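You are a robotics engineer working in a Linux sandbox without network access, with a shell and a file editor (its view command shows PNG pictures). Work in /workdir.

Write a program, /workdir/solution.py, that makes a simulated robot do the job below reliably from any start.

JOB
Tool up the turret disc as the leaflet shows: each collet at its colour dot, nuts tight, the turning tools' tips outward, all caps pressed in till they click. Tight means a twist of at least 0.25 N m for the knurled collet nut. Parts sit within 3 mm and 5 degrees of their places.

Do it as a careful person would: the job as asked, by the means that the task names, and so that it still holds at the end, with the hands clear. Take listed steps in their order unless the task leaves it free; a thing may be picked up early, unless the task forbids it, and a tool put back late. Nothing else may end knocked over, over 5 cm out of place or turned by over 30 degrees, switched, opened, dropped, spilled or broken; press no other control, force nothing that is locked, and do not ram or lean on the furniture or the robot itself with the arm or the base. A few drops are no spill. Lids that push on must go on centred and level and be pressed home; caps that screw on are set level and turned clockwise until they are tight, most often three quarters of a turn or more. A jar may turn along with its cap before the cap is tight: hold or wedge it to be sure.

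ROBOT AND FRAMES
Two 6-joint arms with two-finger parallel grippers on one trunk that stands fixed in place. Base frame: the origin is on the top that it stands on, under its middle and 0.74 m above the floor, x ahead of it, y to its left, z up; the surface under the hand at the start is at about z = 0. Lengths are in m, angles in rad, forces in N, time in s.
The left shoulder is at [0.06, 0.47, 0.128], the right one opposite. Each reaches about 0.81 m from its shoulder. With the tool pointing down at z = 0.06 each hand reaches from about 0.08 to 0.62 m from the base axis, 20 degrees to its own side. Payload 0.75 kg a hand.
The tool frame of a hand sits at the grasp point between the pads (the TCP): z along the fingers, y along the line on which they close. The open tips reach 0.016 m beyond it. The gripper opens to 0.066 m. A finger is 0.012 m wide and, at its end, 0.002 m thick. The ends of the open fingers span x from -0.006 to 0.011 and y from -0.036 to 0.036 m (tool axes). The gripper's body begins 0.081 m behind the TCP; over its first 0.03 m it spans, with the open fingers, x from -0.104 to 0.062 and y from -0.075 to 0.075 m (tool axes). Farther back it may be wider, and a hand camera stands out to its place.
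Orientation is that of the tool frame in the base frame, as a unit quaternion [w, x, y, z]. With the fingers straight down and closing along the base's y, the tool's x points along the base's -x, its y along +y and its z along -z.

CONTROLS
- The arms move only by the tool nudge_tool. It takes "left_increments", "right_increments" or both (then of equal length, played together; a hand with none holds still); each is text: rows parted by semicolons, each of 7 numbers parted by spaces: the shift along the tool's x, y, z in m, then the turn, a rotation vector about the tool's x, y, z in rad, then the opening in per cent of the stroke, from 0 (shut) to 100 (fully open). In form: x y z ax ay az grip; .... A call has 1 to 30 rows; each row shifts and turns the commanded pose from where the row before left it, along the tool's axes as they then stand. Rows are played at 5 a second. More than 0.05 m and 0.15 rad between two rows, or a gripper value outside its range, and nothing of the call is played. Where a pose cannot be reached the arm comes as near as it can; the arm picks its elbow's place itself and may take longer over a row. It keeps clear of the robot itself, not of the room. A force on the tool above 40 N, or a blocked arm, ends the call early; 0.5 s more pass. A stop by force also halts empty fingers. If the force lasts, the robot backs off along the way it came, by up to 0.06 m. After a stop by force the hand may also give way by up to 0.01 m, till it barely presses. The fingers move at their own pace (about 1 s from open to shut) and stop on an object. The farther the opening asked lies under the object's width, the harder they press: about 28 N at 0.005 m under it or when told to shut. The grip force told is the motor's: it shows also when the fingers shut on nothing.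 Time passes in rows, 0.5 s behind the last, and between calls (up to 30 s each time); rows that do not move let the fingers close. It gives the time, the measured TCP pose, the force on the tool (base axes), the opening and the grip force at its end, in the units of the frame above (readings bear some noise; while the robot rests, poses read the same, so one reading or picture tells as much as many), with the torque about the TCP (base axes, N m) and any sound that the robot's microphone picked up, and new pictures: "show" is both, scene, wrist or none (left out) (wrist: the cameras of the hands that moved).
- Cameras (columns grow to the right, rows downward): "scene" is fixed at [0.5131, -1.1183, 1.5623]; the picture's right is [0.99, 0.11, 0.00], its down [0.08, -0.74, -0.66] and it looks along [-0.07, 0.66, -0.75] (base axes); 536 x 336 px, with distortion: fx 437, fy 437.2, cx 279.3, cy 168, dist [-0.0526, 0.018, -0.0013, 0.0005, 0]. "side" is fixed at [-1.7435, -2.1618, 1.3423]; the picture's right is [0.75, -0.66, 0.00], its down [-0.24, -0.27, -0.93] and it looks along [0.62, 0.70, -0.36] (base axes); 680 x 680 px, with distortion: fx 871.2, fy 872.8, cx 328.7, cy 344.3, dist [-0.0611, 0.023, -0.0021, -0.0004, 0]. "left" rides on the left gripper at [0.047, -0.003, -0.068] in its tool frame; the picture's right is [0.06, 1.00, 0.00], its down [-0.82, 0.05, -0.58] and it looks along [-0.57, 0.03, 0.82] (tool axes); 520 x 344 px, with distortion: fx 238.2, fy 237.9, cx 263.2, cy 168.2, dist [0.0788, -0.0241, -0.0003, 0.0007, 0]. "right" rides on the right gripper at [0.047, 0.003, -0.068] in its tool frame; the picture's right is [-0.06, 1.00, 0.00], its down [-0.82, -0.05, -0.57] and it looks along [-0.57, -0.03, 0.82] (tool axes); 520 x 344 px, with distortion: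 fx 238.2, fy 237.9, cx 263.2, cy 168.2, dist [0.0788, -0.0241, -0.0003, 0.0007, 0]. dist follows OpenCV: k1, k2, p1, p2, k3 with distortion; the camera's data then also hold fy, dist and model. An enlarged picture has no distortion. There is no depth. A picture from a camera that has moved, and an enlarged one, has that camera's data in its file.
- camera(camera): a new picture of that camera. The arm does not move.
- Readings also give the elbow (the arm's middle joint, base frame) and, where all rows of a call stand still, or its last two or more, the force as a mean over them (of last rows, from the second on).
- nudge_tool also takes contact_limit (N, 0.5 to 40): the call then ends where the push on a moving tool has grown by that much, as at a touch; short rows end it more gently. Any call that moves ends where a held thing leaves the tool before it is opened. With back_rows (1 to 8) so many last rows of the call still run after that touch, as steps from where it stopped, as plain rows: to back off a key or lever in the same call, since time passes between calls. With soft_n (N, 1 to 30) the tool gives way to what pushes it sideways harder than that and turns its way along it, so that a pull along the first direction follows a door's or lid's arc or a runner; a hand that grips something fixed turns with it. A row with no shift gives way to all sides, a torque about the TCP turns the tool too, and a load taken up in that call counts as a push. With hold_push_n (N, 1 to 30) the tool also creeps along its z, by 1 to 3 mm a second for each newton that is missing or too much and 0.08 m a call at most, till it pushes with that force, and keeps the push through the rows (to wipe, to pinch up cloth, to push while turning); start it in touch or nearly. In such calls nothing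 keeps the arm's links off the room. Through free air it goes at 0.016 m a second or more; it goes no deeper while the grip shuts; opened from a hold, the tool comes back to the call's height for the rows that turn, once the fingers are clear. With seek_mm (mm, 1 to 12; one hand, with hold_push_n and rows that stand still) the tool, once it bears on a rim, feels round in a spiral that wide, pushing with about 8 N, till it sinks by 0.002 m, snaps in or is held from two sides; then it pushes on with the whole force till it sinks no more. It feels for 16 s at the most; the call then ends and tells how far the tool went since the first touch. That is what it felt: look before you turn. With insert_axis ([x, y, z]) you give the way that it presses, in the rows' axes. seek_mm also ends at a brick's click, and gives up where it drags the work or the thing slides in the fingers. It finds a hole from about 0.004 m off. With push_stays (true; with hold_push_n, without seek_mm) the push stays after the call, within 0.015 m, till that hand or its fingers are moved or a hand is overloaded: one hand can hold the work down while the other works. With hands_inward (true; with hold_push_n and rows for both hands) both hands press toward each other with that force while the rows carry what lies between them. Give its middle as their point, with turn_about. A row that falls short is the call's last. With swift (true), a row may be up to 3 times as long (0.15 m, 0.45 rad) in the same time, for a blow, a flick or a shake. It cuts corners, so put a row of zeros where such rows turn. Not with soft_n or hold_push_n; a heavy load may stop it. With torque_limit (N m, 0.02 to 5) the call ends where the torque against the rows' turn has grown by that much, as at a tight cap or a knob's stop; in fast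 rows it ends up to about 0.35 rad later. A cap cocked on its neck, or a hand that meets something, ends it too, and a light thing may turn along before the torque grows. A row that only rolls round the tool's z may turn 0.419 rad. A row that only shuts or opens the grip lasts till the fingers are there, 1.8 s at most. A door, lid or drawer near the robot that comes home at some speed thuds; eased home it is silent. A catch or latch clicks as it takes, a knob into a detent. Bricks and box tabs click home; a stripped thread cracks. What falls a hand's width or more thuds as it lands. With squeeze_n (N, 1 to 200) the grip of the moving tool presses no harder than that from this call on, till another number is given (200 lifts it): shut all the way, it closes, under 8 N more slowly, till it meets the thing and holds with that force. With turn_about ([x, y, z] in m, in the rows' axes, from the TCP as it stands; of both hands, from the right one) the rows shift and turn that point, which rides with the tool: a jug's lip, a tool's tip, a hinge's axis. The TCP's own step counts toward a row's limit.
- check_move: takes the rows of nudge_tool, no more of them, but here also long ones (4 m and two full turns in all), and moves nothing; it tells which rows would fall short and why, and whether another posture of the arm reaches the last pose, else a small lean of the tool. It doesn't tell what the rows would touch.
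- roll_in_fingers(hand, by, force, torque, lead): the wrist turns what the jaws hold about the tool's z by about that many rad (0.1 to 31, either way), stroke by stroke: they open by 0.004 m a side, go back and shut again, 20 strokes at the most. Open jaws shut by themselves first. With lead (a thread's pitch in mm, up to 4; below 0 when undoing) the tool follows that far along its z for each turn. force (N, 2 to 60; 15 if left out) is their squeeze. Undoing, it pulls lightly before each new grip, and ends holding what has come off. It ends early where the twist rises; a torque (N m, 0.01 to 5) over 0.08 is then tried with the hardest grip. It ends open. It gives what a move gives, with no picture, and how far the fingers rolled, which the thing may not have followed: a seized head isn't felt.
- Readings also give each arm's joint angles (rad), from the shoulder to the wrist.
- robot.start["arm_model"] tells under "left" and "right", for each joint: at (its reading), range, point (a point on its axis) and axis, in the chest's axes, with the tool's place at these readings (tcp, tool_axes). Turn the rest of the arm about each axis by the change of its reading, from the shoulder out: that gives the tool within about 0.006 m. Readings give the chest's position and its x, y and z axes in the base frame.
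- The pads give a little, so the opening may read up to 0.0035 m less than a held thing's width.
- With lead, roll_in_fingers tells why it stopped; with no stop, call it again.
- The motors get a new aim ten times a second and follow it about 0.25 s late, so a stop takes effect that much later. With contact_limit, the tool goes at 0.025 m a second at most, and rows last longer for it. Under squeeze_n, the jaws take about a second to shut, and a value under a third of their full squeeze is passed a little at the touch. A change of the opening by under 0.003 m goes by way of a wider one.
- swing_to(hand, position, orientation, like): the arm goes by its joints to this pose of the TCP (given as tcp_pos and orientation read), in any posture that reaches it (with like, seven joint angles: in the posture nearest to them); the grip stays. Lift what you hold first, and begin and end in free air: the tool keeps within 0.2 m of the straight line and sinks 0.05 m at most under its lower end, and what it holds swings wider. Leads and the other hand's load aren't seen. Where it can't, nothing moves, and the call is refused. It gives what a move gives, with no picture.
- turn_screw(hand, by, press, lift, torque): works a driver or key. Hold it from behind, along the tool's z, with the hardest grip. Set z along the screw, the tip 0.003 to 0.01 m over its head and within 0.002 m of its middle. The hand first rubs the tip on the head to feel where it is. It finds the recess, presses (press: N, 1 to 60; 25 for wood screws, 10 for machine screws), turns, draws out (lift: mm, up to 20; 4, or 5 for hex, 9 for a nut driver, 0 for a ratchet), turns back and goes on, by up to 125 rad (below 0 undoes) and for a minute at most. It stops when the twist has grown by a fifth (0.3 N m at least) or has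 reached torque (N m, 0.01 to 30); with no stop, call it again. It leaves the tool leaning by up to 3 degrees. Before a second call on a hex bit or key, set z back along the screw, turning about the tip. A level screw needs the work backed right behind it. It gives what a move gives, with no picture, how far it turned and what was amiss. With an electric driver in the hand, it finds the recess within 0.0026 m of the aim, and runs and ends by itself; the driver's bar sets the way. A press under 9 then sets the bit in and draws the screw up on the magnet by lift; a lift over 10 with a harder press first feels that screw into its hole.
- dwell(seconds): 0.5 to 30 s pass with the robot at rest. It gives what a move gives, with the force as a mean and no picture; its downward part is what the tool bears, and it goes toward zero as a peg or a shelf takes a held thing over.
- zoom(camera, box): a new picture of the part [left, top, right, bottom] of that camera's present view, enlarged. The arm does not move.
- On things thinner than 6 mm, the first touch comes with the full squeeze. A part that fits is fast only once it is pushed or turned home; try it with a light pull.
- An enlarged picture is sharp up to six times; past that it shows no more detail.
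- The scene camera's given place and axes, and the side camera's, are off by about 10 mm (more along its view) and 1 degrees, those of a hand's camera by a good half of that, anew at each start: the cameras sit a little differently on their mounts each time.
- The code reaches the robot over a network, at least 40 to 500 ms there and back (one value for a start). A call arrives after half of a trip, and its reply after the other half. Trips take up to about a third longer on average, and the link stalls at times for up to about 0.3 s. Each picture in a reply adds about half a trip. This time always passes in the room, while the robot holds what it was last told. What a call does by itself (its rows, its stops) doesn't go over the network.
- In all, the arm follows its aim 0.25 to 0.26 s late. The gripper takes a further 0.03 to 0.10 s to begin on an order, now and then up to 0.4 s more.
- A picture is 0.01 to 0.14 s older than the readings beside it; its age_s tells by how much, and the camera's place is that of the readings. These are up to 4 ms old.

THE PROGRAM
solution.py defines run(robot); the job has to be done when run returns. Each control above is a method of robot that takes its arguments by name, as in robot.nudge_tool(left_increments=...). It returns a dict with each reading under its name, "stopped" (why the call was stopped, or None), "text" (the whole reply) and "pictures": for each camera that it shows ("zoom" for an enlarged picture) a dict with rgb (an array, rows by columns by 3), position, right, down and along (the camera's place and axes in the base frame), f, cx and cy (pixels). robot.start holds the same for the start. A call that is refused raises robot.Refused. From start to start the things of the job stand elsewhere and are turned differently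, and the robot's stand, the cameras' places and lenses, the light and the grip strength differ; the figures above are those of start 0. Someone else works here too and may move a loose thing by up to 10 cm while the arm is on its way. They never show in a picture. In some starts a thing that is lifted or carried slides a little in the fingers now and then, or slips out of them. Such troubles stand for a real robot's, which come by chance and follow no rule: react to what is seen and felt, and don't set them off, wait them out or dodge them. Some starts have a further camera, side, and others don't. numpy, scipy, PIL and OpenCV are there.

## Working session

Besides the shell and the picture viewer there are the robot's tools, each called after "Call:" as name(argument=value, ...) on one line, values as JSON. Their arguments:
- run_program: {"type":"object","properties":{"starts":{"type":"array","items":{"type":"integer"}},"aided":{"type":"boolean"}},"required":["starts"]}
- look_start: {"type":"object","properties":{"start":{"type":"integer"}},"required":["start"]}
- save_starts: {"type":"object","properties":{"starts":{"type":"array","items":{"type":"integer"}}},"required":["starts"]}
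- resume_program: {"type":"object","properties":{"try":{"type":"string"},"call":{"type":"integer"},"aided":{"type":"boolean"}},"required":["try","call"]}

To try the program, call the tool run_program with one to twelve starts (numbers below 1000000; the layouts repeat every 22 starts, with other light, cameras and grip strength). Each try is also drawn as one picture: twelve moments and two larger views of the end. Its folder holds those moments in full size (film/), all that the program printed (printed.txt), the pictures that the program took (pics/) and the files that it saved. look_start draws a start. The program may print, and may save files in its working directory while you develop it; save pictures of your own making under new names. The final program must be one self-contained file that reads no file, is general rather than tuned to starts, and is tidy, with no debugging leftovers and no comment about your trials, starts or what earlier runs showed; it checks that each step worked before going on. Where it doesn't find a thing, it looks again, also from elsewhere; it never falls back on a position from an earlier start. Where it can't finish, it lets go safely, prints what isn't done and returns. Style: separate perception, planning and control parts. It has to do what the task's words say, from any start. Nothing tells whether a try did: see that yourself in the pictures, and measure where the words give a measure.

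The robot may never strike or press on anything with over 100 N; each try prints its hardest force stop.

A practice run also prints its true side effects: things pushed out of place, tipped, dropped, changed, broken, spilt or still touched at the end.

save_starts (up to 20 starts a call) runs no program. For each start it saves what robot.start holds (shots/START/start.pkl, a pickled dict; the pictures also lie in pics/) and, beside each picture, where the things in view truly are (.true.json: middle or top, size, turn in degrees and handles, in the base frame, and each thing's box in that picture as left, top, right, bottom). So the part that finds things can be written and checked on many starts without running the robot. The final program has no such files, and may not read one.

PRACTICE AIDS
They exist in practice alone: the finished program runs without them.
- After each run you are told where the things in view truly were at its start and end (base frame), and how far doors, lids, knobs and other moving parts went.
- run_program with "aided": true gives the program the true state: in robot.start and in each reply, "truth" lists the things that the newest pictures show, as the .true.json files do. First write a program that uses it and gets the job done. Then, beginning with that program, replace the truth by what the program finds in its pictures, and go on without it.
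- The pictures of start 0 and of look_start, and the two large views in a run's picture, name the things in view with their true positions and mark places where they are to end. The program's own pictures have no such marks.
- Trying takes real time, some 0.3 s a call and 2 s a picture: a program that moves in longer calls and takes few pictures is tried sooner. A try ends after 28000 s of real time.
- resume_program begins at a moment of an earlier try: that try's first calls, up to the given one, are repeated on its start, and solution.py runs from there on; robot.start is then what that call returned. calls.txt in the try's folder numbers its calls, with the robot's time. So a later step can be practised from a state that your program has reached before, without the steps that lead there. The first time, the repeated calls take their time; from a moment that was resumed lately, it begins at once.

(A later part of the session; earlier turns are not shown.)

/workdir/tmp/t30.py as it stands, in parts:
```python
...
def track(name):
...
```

```bash
cd /workdir; cat src/b_kinematics.py src/g_world.py src/j_tracking.py src/e_fitting.py; cat tmp/devlog.py tmp/e8.py tmp/e9.py tmp/t30.py tmp/mk.sh
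```

```text
# =============================================================================
# Geometry: the arms
# =============================================================================

class Chain:
    """One arm's kinematics, and the calibration that turns readings into true poses."""

    # Joint offsets, joint sag per N m, then the camera's shift and turn on its mount.
    ERROR_SPREAD = np.array([1 * DEG, 0.5 * DEG, 0.5 * DEG, 3 * DEG, 2 * DEG, 3 * DEG]
                            + [0.001 * DEG, 0.05 * DEG, 0.1 * DEG, 0.3 * DEG, 0.3 * DEG, 0.3 * DEG]
                            + [4 * MM, 4 * MM, 8 * MM, 0.5 * DEG, 0.5 * DEG, 0.5 * DEG])

    def __init__(self, start, side):
        model = start["arm_model"][side]
        joints = [0, 1, 3, 4, 5, 6]
        points = np.array(model["point"])[joints] + start["chest position"]
        mirror = math.copysign(1, model["axis"][0][2])
        self.side = side
        self.signs = np.array([mirror, 1, 1, mirror, 1, mirror])
        self.limits = np.sort(np.array(model["range"])[joints] * self.signs[:, None], axis=1)
        self.shoulder = points[1]
        self.upper = np.linalg.norm(points[2] - points[1])
        self.fore = np.linalg.norm(points[4] - points[2])
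        self.hand = np.linalg.norm(np.add(model["tcp"], start["chest position"]) - points[4])
        elbow = points[2] - points[1]
        outward = rot(UP * mirror * model["at"][0]) @ X_AXIS
        self.crank = math.atan2(elbow @ outward, elbow[2]) - model["at"][1]
        self.mount = inverse(self.read_tool(start)) @ View(start["pictures"][side]).frame
        self.errors = np.zeros(len(self.ERROR_SPREAD))
        self.calibrated = False
        self.camera_gains = np.ones(3, np.float32)

    def read_tool(self, reply):
        w, x, y, z = reply[self.side + "_orientation"]
        return pose(reply[self.side + "_tcp_pos"], Rotation.from_quat([x, y, z, w]).as_matrix())

    def read_joints(self, reply):
        return np.delete(reply[self.side + "_joint angles"], 2) * self.signs

    def links(self, q):
        """A point on each joint's axis, the axes, and the tool's pose."""
        yawed = rot(UP * q[0])
        elbow = self.shoulder + yawed @ rot(Y_AXIS * (q[1] + self.crank))[:, 2] * self.upper
        fore = yawed @ rot(Y_AXIS * (q[1] + q[2]))
        wrist = elbow + fore[:, 2] * self.fore
        rolled = fore @ rot(UP * q[3])
        tool = rolled @ rot(Y_AXIS * q[4]) @ rot(UP * q[5])
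        points = np.array([self.shoulder, self.shoulder, elbow, wrist, wrist, wrist])
        axes = np.array([UP, yawed[:, 1], yawed[:, 1], fore[:, 2], rolled[:, 1], tool[:, 2]])
        return points, axes, pose(wrist + tool[:, 2] * self.hand, tool)

    def stretch(self, tools):
        """How far the wrist is from the shoulder, as a share of the straight arm."""
        wrists = tools[..., :3, 3] - tools[..., :3, 2] * self.hand - self.shoulder
        return np.linalg.norm(wrists, axis=-1) / (self.upper + self.fore)

    def joints_for(self, tools):
        """Joint angles for one or many poses, elbow up and wrist unflipped; the nearest if out of reach."""
        x, y, z = np.moveaxis(tools[..., :3, 3] - tools[..., :3, 2] * self.hand - self.shoulder, -1, 0)
        span = np.clip(self.stretch(tools), 0.02, 1 - 1e-6) * (self.upper + self.fore)
        slope = np.arctan2(np.hypot(x, y), z)
        upper = slope - np.arccos((span ** 2 + self.upper ** 2 - self.fore ** 2) / (2 * span * self.upper))
        fore = slope + np.arccos((span ** 2 + self.fore ** 2 - self.upper ** 2) / (2 * span * self.fore))
        yaw = np.arctan2(y, x)
        across = np.stack([-np.sin(yaw), np.cos(yaw), 0 * yaw], axis=-1)
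        along = np.stack([np.cos(yaw) * np.sin(fore), np.sin(yaw) * np.sin(fore), np.cos(fore)], axis=-1)
        wrist = np.stack([np.cross(across, along), across, along], axis=-2) @ tools[..., :3, :3]
        return np.stack([yaw, upper - self.crank, fore - upper + self.crank,
                         np.arctan2(wrist[..., 1, 2], wrist[..., 0, 2]), np.arccos(np.clip(wrist[..., 2, 2], -1, 1)),
                         np.arctan2(wrist[..., 2, 1], -wrist[..., 2, 0])], axis=-1)

    def strain(self, tools):
        """How awkward each pose is for the arm; infinite where it should not go."""
        q, stretch = self.joints_for(tools), self.stretch(tools)
        inside = ((q > self.limits[:, 0] + 0.12) & (q < self.limits[:, 1] - 0.12)).all(axis=-1)
        possible = inside & (stretch < 0.98) & (q[..., 4] > 14 * DEG) & (np.abs(q[..., 0]) < 2.2)
        cost = (ramp(stretch, 0.91, 0.98) * 2 + ramp(q[..., 4], 40 * DEG, 14 * DEG) * 2
                + ramp(np.abs(q[..., 3]), 0.8, 2.9) * 2 + ramp(np.abs(q[..., 5]), 0.5, 2.9) * 0.6)
        return np.where(possible, cost, np.inf)

    def correction(self, q, errors):
        """The motion, in the base frame, from the pose that is read to the true one."""
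        points, axes, tool = self.links(q)
        shoulder, elbow, wrist = points[1:4]
        centres = np.array([shoulder, 0.4 * shoulder + 0.6 * elbow, 0.65 * elbow + 0.35 * wrist,
                            0.15 * elbow + 0.85 * wrist, 0.75 * wrist + 0.25 * tool[:3, 3],
                            apply(tool, (-0.01, 0, -0.09))])
        weights = np.array([0, 7.7, 3.1, 4.0, 2.0, 6.4])
        carried = np.cumsum(weights[::-1])[::-1, None]
        moments = np.cumsum((centres * weights[:, None])[::-1], axis=0)[::-1] - points * carried
        torques = moments[:, 0] * axes[:, 1] - moments[:, 1] * axes[:, 0]
        motion = np.eye(4)
        for point, axis, angle in zip(points, axes, errors[:6] + errors[6:12] * torques):
            turned = rot(axis * angle)
            motion = motion @ pose(point - turned @ point, turned)
        return motion

    def true_tool(self, read, q):
        return self.correction(q, self.errors) @ read

    def true_mount(self, errors=None):
        return self.mount @ twist((self.errors if errors is None else errors)[12:])

    def true_camera(self, read, q, errors=None):
        errors = self.errors if errors is None else errors
        return self.correction(q, errors) @ read @ twist(errors[12:])

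    def reading_for(self, true):
        """The pose that must be read for the tool to be truly at the given one."""
        read = true
        for _ in range(3):
            read = inverse(self.correction(self.joints_for(read), self.errors)) @ true
        return read
# =============================================================================
# Perception: what is where
# =============================================================================

class Thing:
    def __init__(self, kind, frame):
        self.kind = kind
        self.shape = kind.shape
        self.frame = frame
        self.fitted = False   # whether it is in its place on the disc

    @property
    def middle(self):
        return apply(self.frame, self.shape.middle)


class World:
    CELL = 5 * MM

    def __init__(self, chains):
        self.things = [Thing(MAST, np.eye(4))] + [Thing(ARM_BASE, shift(*chain.shoulder[:2])) for chain in chains]
        self.grid = np.stack(np.meshgrid(np.arange(-0.2, 0.9, self.CELL), np.arange(-0.8, 0.95, self.CELL), [0.0],
                                         indexing="ij"), axis=-1)[:, :, 0]
        self.setbacks = []   # tool poses at which the present step has gone wrong
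        self.on_table = (self.grid[..., 0] > -0.06) & (np.abs(self.grid[..., 1] - 0.1) < 0.7)

    def add(self, kind, frame):
        self.things.append(Thing(kind, frame))
        return self.things[-1]

    def all_of(self, kind):
        return [thing for thing in self.things if thing.kind is kind]

    def bodies(self, *apart_from):
        """(shape, pose) of the things, the large ones first."""
        things = sorted(self.things, key=lambda thing: -thing.shape.radius)
        return [(thing.shape, thing.frame) for thing in things if thing not in apart_from]

    def rack_round(self, frame):
        """The rack, if a thing at this pose stands in one of its holes."""
        for rack in self.all_of(RACK):
            if frame[2, 2] > 0.95 and rack.shape.distance_to(apply(inverse(rack.frame), [frame[:3, 3] + UP * 4 * MM])) < -2 * MM:
                return rack
        return None

    def has_room(self, shape, frame, *apart_from):
        """Whether a shape could be at this pose without lying inside a known thing."""
        core = apply(frame, shape.middle + 0.75 * (np.vstack([shape.corners, shape.middle]) - shape.middle))
        return all(other.distance_to(apply(inverse(place), core)).min() > -2 * MM
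                   for other, place in self.bodies(self.rack_round(frame), *apart_from))

    def ground(self, points):
        """The height of the level surface that a thing would rest on at each point."""
        heights = np.zeros(points.shape[:-1])
        for thing in self.things:
            if thing.kind in (DISC, PLATE, RACK, ARM_BASE):
                local = apply(inverse(thing.frame), points)[..., :2]
                for solid in thing.shape.solids:
                    walls = np.abs(solid.normals[:, 2]) < 0.5
                    inside = (local @ solid.normals[walls, :2].T < solid.offsets[walls]).all(axis=-1)
                    heights = np.where(inside, np.maximum(heights, solid.corners[:, 2].max() + thing.frame[2, 3]), heights)
        return heights

    def mosaic(self, views, maps, points):
        """The mean of the views' maps at the points, nearer views counting more; NaN marks no evidence."""
        total, weights = np.zeros(points.shape[:2]), np.full(points.shape[:2], 1.0)
        for view, values in zip(views, maps):
            spots = apply(inverse(view.frame), points)
            values = np.where(view.blocked, np.nan, values).astype(np.float32)
            seen = cv2.remap(values, view.project(spots).astype(np.float32), None, cv2.INTER_NEAREST, borderValue=np.nan)
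            weight = (np.isfinite(seen) & (spots[..., 2] > 0.03)) * (0.6 / np.linalg.norm(spots, axis=-1)) ** 4
            total += weight * np.nan_to_num(seen)
            weights += weight
        return total / weights

    def find_table(self, views):
        teal = self.mosaic(views, [view.colours["table"] for view in views], self.grid) > 0.4
        teal = cv2.morphologyEx(teal.astype(np.uint8), cv2.MORPH_OPEN, np.ones((7, 7)))
        self.on_table = cv2.fillConvexPoly(teal.copy(), cv2.convexHull(cv2.findNonZero(teal)), 1) > 0
# =============================================================================
# Perception: keeping track of a part in close views
# =============================================================================

def sight_resting(world, view, thing):
    """The (score, pose) of a thing that should still be about where it was."""
    spread = [4 * MM, 4 * MM, 0.4 * MM, 0.5 * DEG, 0.5 * DEG, 5 * DEG]
    search = Search(world, [view], thing)
    guesses = [thing.frame, search.slide(thing.shape, thing.frame, [view], 8 * MM)[1]]
    return search.judge(thing.kind, guesses, [view], (4, 3, 2, 1, 0.7), spread)


def between_fingers(grip, grasp):
    """The part's pose in the tool as shut fingers allow it: it can only slide and pivot between them."""
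    return twist(untwist(grip @ grasp.frame) * (1, 0, 1, 0, 1, 0)) @ inverse(grasp.frame)


def sight_held(view, tool, shape, grip, others=()):
    """Fit a held part, allowing that it has slid or pivoted between the fingers."""
    def fit(x, z, angle, reaches=(2, 1.4, 1, 0.7, 0.5)):
        slid = shift(x * MM, 0, z * MM) @ PAD @ turn(Y_AXIS, angle * DEG) @ inverse(PAD)
        return fit_pose(shape, tool @ slid @ grip, [view], np.array(reaches) * MM,
                        [1.5 * MM, 0.4 * MM, 1.5 * MM, 0.5 * DEG, 2 * DEG, 0.7 * DEG], tool[:3, :3], others)

    best = max((fit(x, z, 0) for x, z in ((0, 0), (1.5, 0), (-1.5, 0), (0, 2), (0, -2))), key=lambda found: found.support)
    down = -tool[2, [0, 2]]
    far = itertools.product((0, 4, 8, -4), (0, 7, -7, 15, -15, 25, -25)) if best.support < 0.5 else ((4, 0), (8, 0))
    other = max((fit(*down * depth, angle, (3, 2, 1.4, 1, 0.7, 0.5)) for depth, angle in far), key=lambda found: found.support)
    return other if other.support > 1.15 * best.support else best


def sight_seated(world, views, thing, place, heights):
    """Fit a part that is on its seat's axis, starting from each of some heights above its place; the best (fit, height)."""
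    fits = [fit_pose(thing.shape, shift(z=height * MM) @ place, views, np.array([2.5, 2, 1.4, 1, 0.7]) * MM,
                     [0.6 * MM, 0.6 * MM, 1.5 * MM, DEG, DEG, 2 * DEG], others=world.bodies(thing)) for height in heights]
    best = max(fits, key=lambda fit: fit.support * (1.15 if fit is fits[0] else 1))
    return best, (apply(best.frame, thing.shape.middle) - apply(place, thing.shape.middle))[2] / MM


def sight_fixed(world, view, thing, frame):
    """Fit a thing on the disc, or the disc itself, for the small error of the arm's present posture."""
    return fit_pose(thing.shape, frame, [view], np.array([3, 2, 1.5, 1, 0.7]) * MM,
                    [1.5 * MM, 1.5 * MM, MM, 0.25 * DEG, 0.25 * DEG, 0.3 * DEG], others=world.bodies(thing))


def sight_offered(view, thing, hand, tool):
    """Fit a part that the other hand holds out."""
    return fit_pose(thing.shape, thing.frame, [view], np.array([5, 4, 3, 2, 1.4, 1, 0.7]) * MM,
                    [2 * MM] * 3 + [1 * DEG] * 3, others=[(hand, tool)])
class Fit:
    """A pose found from pictures: how well the edges bear it out, and how well it is pinned down."""

    def __init__(self, frame, support, seen, information):
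        self.frame = frame
        self.support = support           # share of the visible edges that were found
        self.seen = seen                 # how many edge points were in view
        self.information = information   # on a twist in the body's own frame


def fit_pose(shape, frame, views, reaches, spread, axes=np.eye(3), others=(), prior=None):
    """Refine a pose so that the shape's edges lie on those of the pictures.

    reaches gives each round's search distance in metres. spread is how far the pose may
    be from the prior, as three shifts of its middle and three turns along the given axes.
    """
    prior = frame if prior is None else prior
    to_hinge = adjoint(inverse(pose(shape.middle, prior[:3, :3].T @ axes)))
    stiffness = to_hinge.T @ np.diag(1 / np.square(spread)) @ to_hinge
    sights = [(view, inverse(view.frame)) for view in views]
    for reach in reaches:
        matches, seen = [], 0.0
        for view, into in sights:
            local = into @ frame
            pixels = max(2.0, reach * view.focal[0] / max(apply(local, shape.middle)[2], 0.03))
            *match, weights = match_edges(view, shape, local, pixels, [(s, into @ f) for s, f in others])
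            matches.append((view, into, pixels, *match))
            seen += weights.sum()
        for _ in range(2):
            information, pull, found = np.zeros((6, 6)), np.zeros(6), 0.0
            for view, into, pixels, points, normals, targets, weights in matches:
                local = into @ frame
                spots = apply(local, points)
                misses = ((view.project(spots) - targets) * normals).sum(1)
                slopes = np.column_stack([normals, -(normals * spots[:, :2]).sum(1) / spots[:, 2]])
                slopes = (slopes * view.focal[0] / spots[:, 2:]) @ local[:3, :3]
                slopes = np.hstack([slopes, np.cross(points, slopes)])
                trust = weights / (1 + (misses / (0.45 * pixels)) ** 2) ** 2
                noise = max(1.5, 0.6 * pixels) ** 2
                information += slopes.T @ (slopes * trust[:, None]) / noise
                pull += slopes.T @ (trust * misses) / noise
                found += trust.sum()
            pull += stiffness @ untwist(inverse(prior) @ frame)
            frame = frame @ twist(-np.linalg.solve(information + stiffness, pull))
    return Fit(frame, found / max(seen, 1e-6), seen, information)
import pickle, time, traceback, base64, zlib, os
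np.set_printoptions(precision=1, suppress=True, linewidth=200)
LOG=[]; CALLS=[0]; STATES={}; START={}
KINDS={k.name:k for k in [DISC,PLATE,RACK,LEAFLET,MAST,ARM_BASE,*PARTS]}
_call=Link.call
def _logged(self, control, **a):
    r=_call(self, control, **a); CALLS[0]+=1
    LOG.append((CALLS[0],control,a,{k:v for k,v in r.items() if k!='pictures'},{k:{n:x for n,x in p.items() if n!='rgb'} for k,p in r.get('pictures',{}).items()}))
    return r
Link.call=_logged
FITS=[]
def checkpoint(crew,tag=''):
    th=crew.world.things
    STATES[CALLS[0]]=dict(tag=tag,things=[(t.kind.name,{k:(th.index(v) if isinstance(v,Thing) else v) for k,v in vars(t).items() if k not in('kind','shape')}) for t in th],on_table=crew.world.on_table.copy(),
       arms=[dict(errors=a.chain.errors.copy(),gains=a.chain.camera_gains,lead=a.lead.copy(),opening=a.opening,held=th.index(a.held) if a.held else None,grip=a.grip,grasp=a.grasp and tuple(a.grasp._replace(family=()))) for a in crew.arms],reply={k:v for k,v in crew.link.reply.items() if k!='pictures'})
def savelog(name='log.pkl'): pickle.dump(dict(start=START,log=LOG,states=STATES,fits=FITS),open(name,'wb'))
class _Start:
    def __init__(s,start): s.start=start
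def make_crew(robot):
    if 'RESUME' not in globals():
        START.update(robot.start); START['pictures']={k:dict(p,rgb=np.zeros_like(p['rgb'])) for k,p in robot.start['pictures'].items() if k in('left','right')}
        return Crew(robot),False
    start,n,S=pickle.loads(zlib.decompress(base64.b64decode(RESUME))); START.update(start); CALLS[0]=n
    crew=Crew(_Start(start)); crew.link.robot=robot; crew.link.reply={**start,**S['reply'],**robot.start}; crew.lowest=TRAVEL_HEIGHT
    crew.world.things=th=[Thing(KINDS[n],d['frame']) for n,d in S['things']]; crew.world.on_table=S['on_table']
    for t,(n,d) in zip(th,S['things']):
        vars(t).update(d)
    for a,d in zip(crew.arms,S['arms']):
        a.chain.errors=d['errors']; a.chain.camera_gains=d['gains']; a.chain.calibrated=True; a.lens.relocate(); a.lead=d['lead']; a.opening=d['opening']; a.grip=d['grip']; a.grasp=d.get('grasp') and Grasp(*d['grasp']); a.held=None if d['held'] is None else th[d['held']]
    return crew,True
def note(view,things,tag):
    im=view.rgb[:,:,::-1].copy()
    for k,(shape,F) in enumerate(things):
        _,px,_,_=outline_in(view,shape,inverse(view.frame)@F)
        for u,v in px: cv2.circle(im,(int(round(u)),int(round(v))),0,[(0,0,255),(0,255,255),(255,0,255)][k%3],-1)
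    cv2.imwrite('n%04d_%s.png'%(CALLS[0],tag),im)
def said(r): return ' / '.join(l for l in r['text'].split('\n') if not l.startswith(('left_','right_','chest','t:','left joints','right joints')))

def mm(v): return np.round(np.asarray(v)/MM,1)
def tw(T): v=untwist(T); return np.r_[v[:3]/MM,v[3:]/DEG].round(1)
def say(*a): print('[%d]'%CALLS[0],*a)
def desc(h):
    if h.chain is None: return '-'
    G=h.grasp.frame; return '%s p%d h%.0f w%d c%.1f o%d'%(h.chain.side[0],angle_between(G[:3,2],-UP)/DEG*(1 if G[2,0]>=0 else -1),apply(G,(PAD_X,0,TIP_Z))[2]*1000,h.grasp.width,h.cost,h.opening)
def hook(owner,name):
    def deco(f):
        old=getattr(owner,name) if owner else globals()[name]
        new=lambda *a,**k: f(old,*a,**k)
        if owner: setattr(owner,name,staticmethod(new) if isinstance(vars(owner)[name],staticmethod) else new)
        else: globals()[name]=new
    return deco
@hook(None,'sight_resting')
def _(old,world,view,thing):
    sc,F=old(world,view,thing); note(view,[(thing.shape,F)],'pre'); FITS.append((CALLS[0],'pre',F,thing.kind.name)); say(' pre %.2f'%sc,mm(apply(F,thing.shape.middle)-thing.middle)); return sc,F
@hook(None,'sight_held')
def _(old,view,tool,shape,grip,*a,**k):
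    f=old(view,tool,shape,grip,*a,**k); g=inverse(tool)@f.frame; note(view,[(shape,f.frame)],'held')
    FITS.append((CALLS[0],'held',f.frame)); say(' held %.2f/%d'%(f.support,f.seen),mm(apply(g,shape.middle)-apply(grip,shape.middle)),rotvec(g[:3,:3]@grip[:3,:3].T)/DEG); return f
@hook(None,'sight_fixed')
def _(old,world,view,thing,frame):
    f=old(world,view,thing,frame); note(view,[(thing.shape,f.frame)]+[(t.shape,t.frame) for t in world.things if t.frame[2,3]>.06 and t.kind in PARTS and not t.fitted],'seat')
    say(' seat %s %.2f/%d'%(thing.kind.name,f.support,f.seen),mm(apply(f.frame,thing.shape.middle)-apply(frame,thing.shape.middle))); return f
@hook(None,'sight_offered')
def _(old,view,thing,*a):
    f=old(view,thing,*a); note(view,[(thing.shape,f.frame)],'offer'); say(' offer %.2f/%d'%(f.support,f.seen),mm(apply(f.frame,thing.shape.middle)-thing.middle)); return f
@hook(Handler,'pick')
def _(old,s,thing,hold): say('pick',thing.kind.name,mm(thing.middle),'up %.1f'%thing.frame[2,2],desc(hold)); return old(s,thing,hold)
@hook(Handler,'grab')
def _(old,s,arm,thing,grasp):
    old(s,arm,thing,grasp); say(' grabbed gap %.1f'%arm.gap,tw(inverse(thing.frame@grasp.frame)@arm.tool))
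@hook(Handler,'set_down')
def _(old,s,hold): checkpoint(s.crew,'set'); say('set down',mm(hold.frame[:3,3]),'up %.1f'%hold.frame[2,2],desc(hold)); return old(s,hold)
@hook(Handler,'hand_over')
def _(old,s,a,b): checkpoint(s.crew,'over'); say('hand over',mm(a.frame[:3,3]),desc(a),'|',desc(b)); return old(s,a,b)
@hook(Fitter,'insert')
def _(old,s,hold): checkpoint(s.crew,'ins'); say('insert',s.step,desc(hold)); return old(s,hold)
@hook(Fitter,'tighten')
def _(old,s,nut): checkpoint(s.crew,'screw'); return old(s,nut)
@hook(Job,'do')
def _(old,s,step):
    checkpoint(s.crew,'%s %d'%(step.kind.name,step.number)); savelog(); return old(s,step)
class Abort(BaseException): pass
BUDGET=[1600,12]; TROUBLES=[]
@hook(Job,'recover')
def _(old,s,trouble):
    TROUBLES.append(trouble); checkpoint(s.crew,'trouble')
    if len(TROUBLES)>BUDGET[1]: raise Abort()
    return old(s,trouble)
@hook(Link,'call')
def _(old,s,control,**a):
    if len(LOG)>BUDGET[0]: raise Abort()
    r=old(s,control,**a)
    if r.get('heard') or r.get('stopped'): say('   ',r.get('heard') or '',(r.get('stopped') or '')[:70])
    return r
TRACE=[]
@hook(Arm,'move')
def _(old,s,*a,**k):
    r=old(s,*a,**k)
    if s.held: TRACE.append((s.held.frame.copy(),s.lag.copy()))
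    return r
@hook(Fitter,'lower')
def _(old,s,arm,probe):
    del TRACE[:]; ok=old(s,arm,probe); T=s.error@s.place; ax=np.array([np.cross(arm.tool[:3,1],UP),arm.tool[:3,1],UP])
    rows=['%.1f,%.1f,%.0f'%tuple(ax@(F-T)[:3,3]/MM)+('(%.0f)'%(-l[2]/MM) if l[2]<-MM else '') for F,l in TRACE if (F-T)[2,3]<(s.step.entry+6)*MM]
    say(' lower',ok,' '.join(rows)); return ok
@hook(Fitter,'sight_seat')
def _(old,s,arm): s.error=old(s,arm); return s.error
@hook(None,'sight_seated')
def _(old,world,views,thing,place,heights):
    f,h=old(world,views,thing,place,heights); note(views[0],[(thing.shape,f.frame)],'done'); FITS.append((CALLS[0],'done',f.frame,thing.kind.name))
    say(' done %.2f/%d h%.1f'%(f.support,f.seen,h),mm(apply(f.frame,thing.shape.middle)-apply(place,thing.shape.middle))[:2],'tilt %.1f'%(angle_between(f.frame[:3,2],UP)/DEG)); return f,h
def zt(arm): return np.array(arm.link.reply[arm.side+'_wrist_torque'])[2]
@hook(Arm,'move')
def _(old,s,*a,**k):
    h=heading(s.tool); r=old(s,*a,**k)
    if 'torque_limit' in k: say('  stroke %.0f tz %.2f'%(wrap(heading(s.tool)-h)/DEG,zt(s)),s.force,'gap %.1f'%s.gap,mm(s.tool[:3,3]),'%.0f'%r['t'])
    return r
MODE=[0]
@hook(Fitter,'tighten')
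def _(old,F,nut):
    crew=F.crew; mode=MODE[0]; MODE[0]+=1
    arm,tools=old(F,nut); say('first stop',len(tools),said(crew.link.reply))
    arm.rest(3); say('rest %.2f'%zt(arm))
    if mode:
        arm.set_opening(NUT_OPENING); arm.rest(2); say('open %.2f'%zt(arm)); arm.move([tools[2],tools[0]],straight=True); arm.settle(tools[0],tries=3); say('back %.2f'%zt(arm)); arm.set_opening(0); say('shut %.2f'%zt(arm)); h=heading(arm.tool)
        if mode==1:
            for k in range(14):
                r=arm.send([np.r_[0,0,0,0,0,.05],np.zeros(6)]); say('   cmd %.2f turned %.1f tz %.2f'%(.05*(k+1),wrap(heading(arm.tool)-h)/DEG,zt(arm)),arm.force,'gap %.1f'%arm.gap)
                if abs(zt(arm))>.8: break
        else:
            r=arm.send([np.r_[0,0,0,0,0,.04]]*20,torque_limit=.4); say('   turned %.1f tz %.2f'%(wrap(heading(arm.tool)-h)/DEG,zt(arm)),said(r)); arm.rest(3); say('rest %.2f'%zt(arm))
    arm.lead[:]=0; F.handler.let_go(arm,NUT_OPENING); F.inspect(arm,nut,0)
def run(robot):
    crew,resumed=make_crew(robot); job=Job(crew); W=crew.world
    try:
        if not resumed:
            job.scout.survey(); say('missing',[k.name for k in job.scout.missing(PARTS)],crew.link.reply['t'])
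        for step in STEPS[sum(t.fitted for t in W.things):]: job.do(step)
        checkpoint(crew,'end')
        for arm in crew.arms: crew.park(arm)
    except (Exception,Abort): traceback.print_exc()
    savelog()
def run(robot):
    crew,_=make_crew(robot); arm=crew.arms[0]; ch=arm.chain; rng=np.random.default_rng(1)
    for reach,pitch in((.27,0),(.42,0),(.55,0),(.66,45)):
        T=shift(z=-.13)@vantage(ch,reach,-35,pitch); arm.move([T]); arm.rest(); c0=c=ch.joints_for(arm.reading); way=np.ones(6)
        for k in range(60):
            flip=(rng.random(6)<.3)|(way*(c-c0)>.04); way=np.where(flip,-way,way)
            d=way*(np.where(flip,rng.uniform(1.5,3,6)*Arm.PLAY,0)+rng.uniform(0,.01,6)*(rng.random(6)<.8))
            arm.send([untwist(inverse(ch.links(c)[2])@ch.links(c+d)[2])]+[np.zeros(6)]*(2*(k%20>=10))); c=c+d
    savelog()
exec(open('/workdir/tmp/rv.py').read())
def track(name):
    R=Run(name); out=[]; cmd={s:c.read_tool(R.D['start']) for s,c in R.chains.items()}; prev=R.D['start']
    for n,ctl,a,r,_ in R.D['log']:
        if ctl!='nudge_tool': continue
        for s,c in R.chains.items():
            if s+'_increments' not in a: continue
            rows=np.array([x.split() for x in a[s+'_increments'].split(';')],float); c0=cmd[s]; path=[]
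            for x in rows: cmd[s]=cmd[s]@twist(x); path.append(c.joints_for(cmd[s]))
            reset='commanded pose is now' in r['text'] or bool(r['stopped']) or 'hold_push_n' in a
            out.append(dict(n=n,side=s,q0=c.joints_for(c.read_tool(prev)),q=c.joints_for(c.read_tool(r)),c0=c.joints_for(c0),c=path[-1],path=np.array(path),reset=reset,rows=len(rows),gap=r[s+'_finger_gap'],grip=rows[-1,6],F=np.array(r[s+'_wrist_force']),t=r['t'],dt=r['t']-prev['t'],chain=c))
            if reset: cmd[s]=c.read_tool(r)
        prev=r
    return R,out
if __name__=='__main__':
    R,o=track(sys.argv[1]); a,b=map(int,sys.argv[2:4])
    np.set_printoptions(precision=1,suppress=True,formatter=dict(float=lambda x:'%5.1f'%x))
    for e in o:
        if a<=e['n']<=b: print(e['n'],e['side'][0],'%2d'%e['rows'],'dc',np.clip((e['c']-e['c0'])*1e3,-99,99)[:5],'dq',np.clip((e['q']-e['q0'])*1e3,-99,99)[:5],'lead',((e['c']-e['q'])*1e3)[:5],'R'*e['reset'])
#!/bin/bash
# usage: mk.sh [extra.py]  -> solution.py = src/*.py (+ extra)
cd /workdir; python - "$@" <<'P'
import glob,sys
parts=[open(f).read().strip('\n') for f in sorted(glob.glob('src/*.py'))+sys.argv[1:]]
open('solution.py','w').write('\n\n\n'.join(parts)+'\n')
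P
python -m py_compile solution.py && wc -l solution.py
```

```bash
cd /workdir; cat tmp/rv.py | head -60; cat > tmp/t31.py <<'E'
__name__='x'
exec(open('/workdir/tmp/t30.py').read())
np.set_printoptions(precision=1,suppress=True,linewidth=220,formatter=dict(float=lambda x:'%5.1f'%x))
for run in ('025_start134','025_start135','025_start136'):
    R,o=track(run)
    print(run,len(o))
    for p in range(4):
        seg=o[p*62+2:(p+1)*62]
        dc=np.array([e['c']-e['c0'] for e in seg])*1e3; dq=np.array([e['q']-e['q0'] for e in seg])*1e3; L=np.array([e['c']-e['q'] for e in seg])*1e3
        s=''
        for j in range(6):
            up=dq[:,j]>1.; dn=dq[:,j]<-1.
            u,d=L[up,j],L[dn,j]
            s+=' | %5.1f±%3.1f %5.1f±%3.1f'%(np.mean(u),np.std(u),np.mean(d),np.std(d))
        print(p,s)
E
python tmp/t31.py
```

```text
exec(open('/workdir/tmp/dev.py').read())
KINDS={k.name:k for k in [DISC,PLATE,RACK,LEAFLET,MAST,ARM_BASE,*PARTS]}
class Run:
    def __init__(s,name):
        s.dir='/workdir/runs/'+name; s.D=D=pickle.load(open(s.dir+'/log.pkl','rb'))
        files=sorted((f for f in glob.glob(s.dir+'/pics/*.png') if int(os.path.basename(f).split('_')[0])>0),key=lambda f:int(os.path.basename(f).split('_')[0]))
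        calls=[c for c in D['log'] if c[4]]; files=files[len(files)-len(calls):] if len(files)>len(calls) else files
        s.files={c[0]:f for c,f in zip(calls,files)}; s.log={c[0]:c for c in D['log']}
        s.chains={k:Chain(D['start'],k) for k in('left','right')}
        if D['states']:
            for c,d in zip(s.chains.values(),list(D['states'].values())[-1]['arms']): c.errors=d['errors']; c.camera_gains=d['gains']; c.calibrated=True
    def reply(s,n):
        r=dict(s.D['start'])
        for k in range(n-6,n+1):
            if k in s.log: r.update(s.log[k][3])
        return r
    def side(s,n): return s.log[n][2]['camera']
    def view(s,n):
        c=s.log[n]; p=dict(list(c[4].values())[0],rgb=cv2.imread(s.files[n])[:,:,::-1].copy())
        return HandView(p,s.chains[s.side(n)],s.reply(n))
    def tool(s,n,side=None):
        c=s.chains[side or s.side(n)]; r=c.read_tool(s.reply(n)); return c.true_tool(r,c.joints_for(r))
    def state(s,n): return s.D['states'][max(k for k in s.D['states'] if k<=n)]
    def world(s,n):
        S=s.state(n); W=World(s.chains.values()); W.things=[Thing(KINDS[k],d['frame']) for k,d in S['things']]; W.on_table=S['on_table']
        for t,(k,d) in zip(W.things,S['things']): vars(t).update(d)
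        return W
    def notes(s,tag): return sorted(int(os.path.basename(f)[1:5]) for f in glob.glob(s.dir+'/n*_%s.png'%tag))
    def held(s,n):
        S=s.state(n); a=S['arms'][s.side(n)=='right']
        return (KINDS[S['things'][a['held']][0]],a['grip'],a['grasp']) if a['held'] is not None else (None,None,None)
def big(view,items,scale=2,crop=None):
    im=(np.clip((view.rgb[:,:,::-1]/255.)**0.6,0,1)*255).astype(np.uint8)
    im=cv2.resize(im,None,fx=scale,fy=scale,interpolation=cv2.INTER_CUBIC)
    for k,(shape,F) in enumerate(items):
        for u,v in (outline_in(view,shape,inverse(view.frame)@F)[1]+.5)*scale-.5: cv2.circle(im,(int(round(u)),int(round(v))),1,[(0,0,255),(0,255,255),(255,0,255)][k%3],-1)
    return im
025_start134 248
0  |  -1.6±3.2  -5.7±3.4 |   8.8±5.2  -6.7±2.7 |   4.5±2.2  -9.3±4.3 |   7.2±2.3   3.8±2.8 |   3.0±2.2  -1.7±3.2 |  -5.3±3.3  -5.9±3.3
1  |   1.3±1.5  -5.1±2.8 |   5.0±7.2 -16.4±7.1 |   6.9±3.6  -5.2±4.9 |   7.9±2.8   3.9±2.6 |  -2.6±3.6  -5.6±3.6 |  -1.7±2.8  -5.4±3.1
2  |   2.7±3.2  -3.5±2.6 | -23.2±26.7  -7.2±22.7 | -30.8±33.0  13.6±31.9 |   8.7±3.5   5.5±2.8 |  -9.3±18.0  12.4±19.2 |  -0.7±3.8  -3.5±3.1
3  |   7.3±2.0   1.0±1.6 | -33.9±6.8 -59.0±10.9 |  -3.2±6.7  -8.3±6.4 |  22.3±3.1  21.8±5.7 |  -2.6±4.2   0.4±4.1 | -18.1±5.1 -18.0±2.6
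025_start135 248
0  |   2.1±2.3  -1.7±3.3 |  10.7±3.0  -2.0±4.5 |   1.7±1.7 -12.8±4.0 |   6.9±2.4   2.8±2.3 |   4.4±2.6  -0.3±2.0 |  -0.7±3.4  -0.9±4.2
1  |   2.8±1.4  -2.2±1.4 |  10.3±2.2 -11.3±2.5 |  -1.8±3.2 -13.7±5.3 |   5.6±2.1   3.2±2.2 |   2.3±3.3   1.7±3.4 |   2.1±2.4  -1.1±2.7
2  |  -2.0±2.2  -7.5±3.3 |  42.3±26.1  43.7±20.1 | -152.6±53.3 -127.4±58.1 |   7.2±1.7   5.2±2.8 |  42.8±22.5  60.2±23.4 |   8.5±4.3   5.3±3.7
3  |  -3.1±1.2  -7.6±1.7 |   4.7±3.1 -25.8±6.0 | -32.6±5.7 -42.9±5.6 |  -3.0±3.6  -3.6±4.2 |  -9.8±3.0  -9.3±4.0 |   9.9±4.1  11.4±3.4
025_start136 248
0  |  -1.8±2.6  -4.3±3.1 |   7.1±3.9  -8.9±3.6 |   6.5±3.1  -6.0±4.3 |   4.2±3.2   0.4±2.1 |   2.3±3.2  -3.5±4.2 |  -1.1±3.4  -2.9±4.1
1  |   1.3±2.9  -1.9±2.3 |   4.9±3.1 -17.7±6.8 |   7.0±4.6  -2.7±3.5 |   3.2±3.0   0.6±2.9 |  -2.7±4.1  -5.5±3.7 |   0.2±4.8  -2.4±3.6
2  |   2.0±2.2  -2.6±1.6 | -49.0±18.6 -37.8±15.5 |  49.0±19.8  82.2±23.8 |   2.7±2.2   0.5±2.6 | -44.7±11.9 -26.2±11.3 |   2.1±3.0  -2.0±2.1
3  |   0.8±1.4  -1.2±0.9 | -307.2±31.8 -311.7±36.4 | 675.6±24.9 686.7±28.1 |  21.0±11.1   8.1±12.3 | -536.4±36.8 -534.9±30.5 |   0.8±6.2 -10.5±22.0
```

```bash
cd /workdir; cat > tmp/t32.py <<'E'
__name__='x'
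exec(open('/workdir/tmp/t30.py').read())
np.set_printoptions(precision=1,suppress=True,linewidth=220,formatter=dict(float=lambda x:'%5.1f'%x))
R,o=track('025_start135')
for e in o[62:124]:
    print(e['n'],e['rows'],'%.2f'%e['dt'],' | '.join('%5.1f %5.1f L%5.1f'%((e['c']-e['c0'])[j]*1e3,(e['q']-e['q0'])[j]*1e3,(e['c']-e['q'])[j]*1e3) for j in range(6)))
print(R.log[70][3]['text'])
E
python tmp/t32.py
```

```text
63 6 1.90 -39.1 -37.6 L -2.8 | 495.8 480.9 L 12.4 | -581.4 -566.9 L-15.7 |  42.9  45.3 L  5.0 |  54.4  50.7 L  4.6 | -42.0 -44.8 L -1.2
64 1 0.80   0.0   0.0 L -2.8 |   0.0   1.2 L 11.2 |   0.0  -2.0 L-13.6 |   0.0  -0.0 L  5.0 |   0.0   0.8 L  3.8 |   0.0   0.0 L -1.3
65 1 0.90 -10.9 -13.1 L -0.6 |   3.4   3.7 L 11.0 | -19.7 -18.5 L-14.9 |   3.6   5.0 L  3.7 |  -5.8  -0.3 L -1.7 |   0.1  -5.3 L  4.2
66 1 0.80  -7.9  -7.1 L -1.3 |   2.0   4.0 L  9.0 |  -8.3 -10.3 L-12.9 |  -0.0  -1.3 L  5.0 |   8.2   3.8 L  2.7 |   9.8  12.0 L  2.0
67 1 0.90  -6.0  -3.5 L -3.8 |   8.8  10.7 L  7.1 |  -5.2  -9.2 L -8.9 |   6.1   4.5 L  6.6 |   7.2  10.5 L -0.5 |   0.9  -1.9 L  4.8
68 1 0.90  -6.1  -7.1 L -2.8 |   5.8   3.6 L  9.3 |  24.5  13.3 L  2.3 |  -0.0   1.3 L  5.3 |  -7.7  -8.0 L -0.2 | -15.0  -7.3 L -2.9
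69 1 0.80  -4.3  -3.5 L -3.6 |   2.3   3.2 L  8.4 |   0.1   4.3 L -1.8 |   6.0   3.1 L  8.2 |  -2.2  -4.2 L  1.7 |   0.0  -5.8 L  2.8
70 1 0.80  -0.2  -0.8 L -3.0 | -42.1 -17.9 L-15.7 |   0.4  -1.1 L -0.2 |   9.8   9.7 L  8.4 |  -3.5  -3.0 L  1.2 |  -7.4   0.4 L -4.9
71 1 0.90  -1.2  -0.8 L -3.4 |  -0.0  -0.5 L-15.2 |   6.0   0.5 L  5.4 |  -0.0   1.9 L  6.5 |  -0.5   0.8 L -0.1 |   0.0  -1.0 L -4.0
72 1 0.80   6.9  -0.0 L  3.5 |  21.5  -0.3 L  6.6 |   0.4   5.2 L  0.7 |  -4.3   0.7 L  1.5 |  -9.2  -6.7 L -2.6 |  -1.6  -4.1 L -1.5
73 1 0.90   8.4  11.4 L  0.5 |   5.2   3.3 L  8.5 |   3.9   3.9 L  0.7 |  -0.0  -4.6 L  6.1 |  15.8   5.9 L  7.3 |   5.5   1.1 L  2.9
74 1 0.80   7.6   2.8 L  5.3 |   0.1   1.4 L  7.2 | -30.3 -18.7 L-10.9 |  -6.9  -0.0 L -0.8 |   6.0  10.9 L  2.5 |   6.4   7.5 L  1.8
75 3 1.30 -11.4  -2.0 L -4.1 |   2.1   0.8 L  8.5 |  -8.0  -3.9 L-15.1 |  -0.3  -4.4 L  3.4 |   2.2   3.7 L  1.0 |   0.1   0.3 L  1.6
76 3 1.30  -0.2  -1.7 L -2.6 | -40.0 -19.9 L-11.6 |  -0.7  -0.7 L-15.1 |   8.4   8.9 L  2.9 |   4.9   0.4 L  5.6 |   0.1   2.3 L -0.6
77 3 1.30  -5.9  -7.5 L -1.0 |  26.0   4.3 L 10.0 |  -6.0  -6.7 L-14.4 |   8.2   5.7 L  5.4 |   8.5  10.7 L  3.3 |   4.0   0.6 L  2.8
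78 3 1.20  -5.7  -2.2 L -4.5 | -39.2 -18.8 L-10.3 |  24.8  14.6 L -4.2 |   1.4  -0.6 L  7.4 |   1.8  -0.2 L  5.3 |  -0.0   2.4 L  0.4
79 3 1.20   6.6  -0.8 L  2.9 |  29.6   9.5 L  9.7 |   5.0   2.8 L -2.1 | -13.8  -8.9 L  2.5 |   0.3   1.6 L  3.9 | -10.4  -6.7 L -3.3
80 3 1.30   0.0   1.1 L  1.8 |   1.5   1.4 L  9.8 |  -0.0  -1.4 L -0.7 |  -5.0  -5.1 L  2.6 |   1.7   2.4 L  3.2 |  15.4   9.7 L  2.5
81 3 1.20   9.6  10.0 L  1.5 |   6.8   3.8 L 12.8 | -21.0  -8.4 L-13.2 |  13.9  12.7 L  3.8 |   2.1   4.6 L  0.7 |  -6.6  -5.2 L  1.1
82 3 1.30   8.0   6.5 L  3.0 |   1.8   3.1 L 11.5 |  27.3  10.2 L  3.9 |  -9.3  -8.2 L  2.7 |   6.6   4.9 L  2.4 |  -0.1   0.6 L  0.4
83 3 1.20 -11.6  -5.1 L -3.6 | -29.8  -4.7 L-13.5 |   1.7   3.3 L  2.3 |  -8.3 -10.0 L  4.5 |   7.0  12.8 L -3.4 |  14.5  12.1 L  2.8
84 3 1.30  -0.0  -0.0 L -3.6 |  -8.5  -9.4 L-12.7 |   1.5   2.1 L  1.6 |  -6.4  -5.2 L  3.2 |  -9.8  -9.2 L -4.0 |   2.1   4.7 L  0.2
85 1 0.80   0.2   0.2 L -3.5 |  37.4  13.8 L 10.8 |   9.3   8.3 L  2.6 |   7.8   2.7 L  8.3 |  -6.6 -10.7 L  0.1 |   6.1   4.3 L  2.0
86 1 0.90  -5.8  -6.9 L -2.5 | -19.5   0.7 L -9.4 |   1.1   0.1 L  3.6 |   9.7  12.9 L  5.1 |  16.3  17.9 L -1.5 |   6.8   7.0 L  1.8
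87 1 0.80  -5.0  -4.7 L -2.7 |   0.0  -0.9 L -8.5 |   0.0   2.1 L  1.5 |   3.3   4.8 L  3.6 | -15.2 -10.0 L -6.7 |  -6.2  -5.2 L  0.8
88 1 0.90  -4.3  -5.7 L -1.4 |  -7.7  -3.1 L-13.2 |   0.1  -0.0 L  1.6 |  -0.0   3.0 L  0.6 |   7.9   0.1 L  1.1 |  -9.5  -7.7 L -0.9
89 1 0.80  -5.6  -6.2 L -0.7 |  -0.0  -2.1 L-11.1 |   5.0  10.1 L -3.5 |   3.0   1.3 L  2.3 |   6.3   0.8 L  6.6 |  12.8   6.2 L  5.6
90 1 0.90   7.0   4.2 L  2.1 |  -4.6  -6.3 L -9.4 | -21.8  -4.0 L-21.3 |   3.6  -1.2 L  7.2 | -19.5 -17.7 L  4.8 |   1.9   6.0 L  1.5
91 1 0.80 -10.7  -4.0 L -4.6 |  -1.9  -2.4 L -8.9 |  16.0  -0.8 L -4.5 |   6.8   8.8 L  5.2 |  -0.0   2.1 L  2.6 |  -9.0  -4.5 L -2.9
92 1 0.80   9.1   0.4 L  4.1 |  28.4   5.7 L 13.8 |   2.1   4.7 L -7.1 |  -9.3  -4.4 L  0.3 |  -8.3  -9.6 L  3.9 |  -9.3  -9.7 L -2.5
93 1 0.90 -12.4  -6.6 L -1.7 |   7.6   8.0 L 13.4 | -19.7  -4.7 L-22.2 |  13.2   7.6 L  5.8 |  -5.5  -7.1 L  5.5 |  14.1   5.2 L  6.4
94 1 0.80   8.6   3.3 L  3.6 | -21.1   0.8 L -8.5 |   0.1  -6.2 L-15.8 |  -4.1  -0.6 L  2.3 |  -1.4   0.6 L  3.5 |   8.2  11.7 L  2.9
95 3 1.30  -7.2  -2.3 L -1.3 |  29.5   9.7 L 11.2 |  19.8   7.3 L -3.3 |  -5.9  -3.6 L  0.1 |  19.4  13.3 L  9.6 |   6.8   6.8 L  2.8
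96 3 1.20  16.1  13.0 L  1.8 | -37.4 -14.3 L-11.9 |   3.5   4.6 L -4.3 |  12.8   3.9 L  9.0 | -15.8  -8.6 L  2.4 |   9.7  12.7 L -0.2
97 3 1.30  -8.1  -5.3 L -1.0 |  -1.2  -0.4 L-12.7 |   2.8  -0.5 L -1.0 |  -6.0  -0.1 L  3.0 |  -4.1   1.1 L -2.7 |  -7.4  -5.2 L -2.4
98 3 1.20   3.9  -0.8 L  3.7 |  -8.6 -10.4 L-10.9 |   9.2  11.1 L -2.9 |   0.0  -2.1 L  5.1 |  -8.6 -13.9 L  2.6 |  -0.1   1.0 L -3.4
99 3 1.30   5.7   4.5 L  4.8 |  45.0  25.1 L  9.0 |   8.9   7.8 L -1.9 |  -5.0  -2.8 L  3.0 |  -9.3 -10.6 L  3.9 |  -7.7 -10.6 L -0.5
100 3 1.20 -10.6  -5.9 L  0.1 |   5.0   3.3 L 10.7 |   4.6   7.4 L -4.7 |  -3.5  -5.1 L  4.6 |   0.0  -1.7 L  5.7 |  -0.9  -1.8 L  0.4
101 3 1.20   5.4   0.4 L  5.1 |   3.6   3.1 L 11.2 |   2.8   1.4 L -3.3 |   4.9   4.5 L  5.0 |   7.3   7.6 L  5.4 |  -6.1  -1.9 L -3.8
102 3 1.30   0.0   1.0 L  4.1 |   0.9   2.2 L  9.9 |   4.1   0.7 L  0.1 |   6.8   4.5 L  7.2 |   8.4   9.0 L  4.8 |   9.9   0.6 L  5.6
103 3 1.20   1.7   1.5 L  4.4 |  10.0   9.2 L 10.7 | -25.4 -11.5 L-13.8 | -11.1  -6.3 L  2.4 | -10.8  -4.1 L -2.0 |   1.8   2.2 L  5.2
104 3 1.30   1.1   2.2 L  3.3 | -22.7  -1.1 L-11.0 |  -3.1  -6.2 L-10.7 |  -3.0  -5.2 L  4.5 |  -3.2  -2.8 L -2.4 | -13.5  -1.6 L -6.7
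105 1 0.80   0.0   0.9 L  2.4 |  -9.4  -9.4 L-10.9 |  22.1  12.7 L -1.3 |  10.7   6.3 L  9.0 |  -6.3  -9.6 L  0.9 |  -2.4  -6.3 L -2.8
106 1 1.00   8.0   9.3 L  1.1 |  -8.9  -5.9 L-13.9 | -17.4  -4.5 L-14.2 |   3.0   3.9 L  8.1 |  -0.0  -1.3 L  2.1 |   5.0   2.7 L -0.6
107 1 0.90   4.9   2.9 L  3.1 |  32.5   8.8 L  9.8 |  -5.1  -6.1 L-13.2 |  -5.1  -1.8 L  4.9 |  -2.9  -3.4 L  2.7 |   9.0   4.9 L  3.5
108 1 0.80   6.2   4.0 L  5.3 |   0.2   0.9 L  9.1 |  -3.8  -3.0 L-13.9 |  -6.7  -2.0 L  0.1 |   0.0   1.6 L  1.1 | -10.6  -8.3 L  1.2
109 1 0.90  -5.3   0.5 L -0.5 |   0.0   1.1 L  8.0 |  -2.4  -3.0 L-13.3 |  12.7   7.1 L  5.7 |  11.3   6.2 L  6.2 |  -3.3   2.4 L -4.6
110 1 0.80  -0.5  -1.3 L  0.3 |   8.6   7.0 L  9.5 |  -0.1  -2.1 L-11.2 |  -9.1  -4.5 L  1.1 |   7.5   8.7 L  5.0 |  -3.4  -9.6 L  1.6
111 1 0.90  -8.4  -4.9 L -3.2 |   7.1   3.2 L 13.4 |  -7.6  -2.3 L-16.5 |   8.6   0.1 L  9.6 |   1.0  -1.0 L  7.0 |   7.2   7.7 L  1.1
112 1 0.80  -8.5 -10.2 L -1.5 |   7.8   4.1 L 17.0 |  23.9  13.6 L -6.2 | -12.5  -3.9 L  1.0 | -17.0 -12.5 L  2.5 |  -0.0   0.5 L  0.6
113 1 0.90   0.0  -0.2 L -1.2 |   2.5  12.7 L  6.8 |   0.8  -0.1 L -5.3 |   8.9   3.4 L  6.5 |  16.1  22.1 L -3.5 |   3.4   2.1 L  2.0
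114 1 0.80   6.5   2.7 L  2.5 | -27.7 -11.1 L -9.9 | -17.4  -3.4 L-19.3 |  -9.7  -5.6 L  2.4 |   5.3  -0.2 L  2.1 |   9.1   5.5 L  5.5
115 3 1.20   0.9   0.5 L  2.9 |  22.7   0.2 L 12.6 |  25.1   7.5 L -1.7 |   5.3   4.3 L  3.4 |   6.4   4.5 L  4.0 | -15.3  -8.2 L -1.6
116 3 1.30 -12.9  -7.5 L -2.5 |   8.9  11.5 L 10.0 |   0.9   1.5 L -2.2 |   7.5   4.0 L  6.9 |   9.0  13.5 L -0.5 |   7.7   7.3 L -1.2
117 3 1.20   4.4  -0.0 L  2.0 | -34.0  -7.7 L-16.3 |   6.8   1.4 L  3.2 | -13.7  -7.6 L  0.9 |   6.3   3.8 L  2.0 |   7.8   1.0 L  5.6
118 3 1.30  -4.9  -1.1 L -1.9 |  33.6  -0.1 L 17.4 | -33.0  -6.3 L-23.5 |  -7.2  -7.7 L  1.4 |   1.9  -2.4 L  6.3 |   0.1   1.7 L  3.9
119 3 1.20  10.0   5.4 L  2.7 | -36.3 -10.4 L -8.4 |  29.4  11.6 L -5.8 |  -6.4  -8.3 L  3.3 |  -0.3   0.0 L  6.0 |   6.3   8.2 L  2.0
120 3 1.30  -9.2  -3.3 L -3.2 |  18.6  -0.5 L 10.8 |   0.0   1.4 L -7.1 |   4.0   3.0 L  4.2 |   0.2   2.4 L  3.7 |  -5.4  -1.1 L -2.3
121 3 1.20   7.2  -0.2 L  4.3 |   0.1   2.2 L  8.6 | -17.1 -12.6 L-11.6 |   3.3   2.5 L  5.0 |   5.3   9.2 L -0.1 |   5.9  -0.3 L  4.0
122 3 1.30   6.6   9.4 L  1.4 |   1.1   1.0 L  8.7 |  -4.8  -4.2 L-12.2 |   0.3  -3.6 L  8.9 |   0.9   1.9 L -1.1 | -13.0  -3.5 L -5.5
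123 3 1.20  -7.0  -1.9 L -3.6 | -39.7 -22.9 L -8.2 |  26.3  18.7 L -4.7 |   3.0   4.3 L  7.7 | -12.7 -17.3 L  3.5 |  -9.4 -13.3 L -1.6
124 3 1.30  -0.1  -4.2 L  0.5 |  -2.6  -4.7 L -6.1 | -19.1  -4.4 L-19.3 |   0.0   4.1 L  3.6 |  12.4   8.6 L  7.3 |  -6.8  -6.2 L -2.2
t: 73.8
left_tcp_pos: [0.4018, 0.2178, 0.1834]
left_orientation: [0.009, 0.313, 0.95, 0.01]
left_wrist_force: [5.9, -3.9, -0.4]
left_wrist_torque: [-0.02, 0.13, -0.03]
left_finger_gap: 0.066
left_finger_force: 0.0
left_joint angles: [0.648, 0.22, 0.0, 1.433, -0.026, 1.478, 0.012]
left_elbow: [0.1588, 0.3949, 0.4081]
right_tcp_pos: [0.3338, -0.1153, 0.2365]
right_orientation: [-0.006, -0.002, 1.0, -0.007]
right_wrist_force: [1.7, 2.3, 2.2]
right_wrist_torque: [-0.1, 0.17, 0.02]
right_finger_gap: 0.066
right_finger_force: 0.0
right_joint angles: [0.913, 0.335, 0.0, 1.087, 0.002, 1.738, 0.909]
right_elbow: [0.1549, -0.3469, 0.3919]
left joints allow a turn about the tool's z of: [2.967, -2.967]
chest position: [-0.0, -0.0, 0.1279]
chest axes: [[1.0, 0.0, 0.0], [0.0, 1.0, 0.0], [0.0, 0.0, 1.0]]
```

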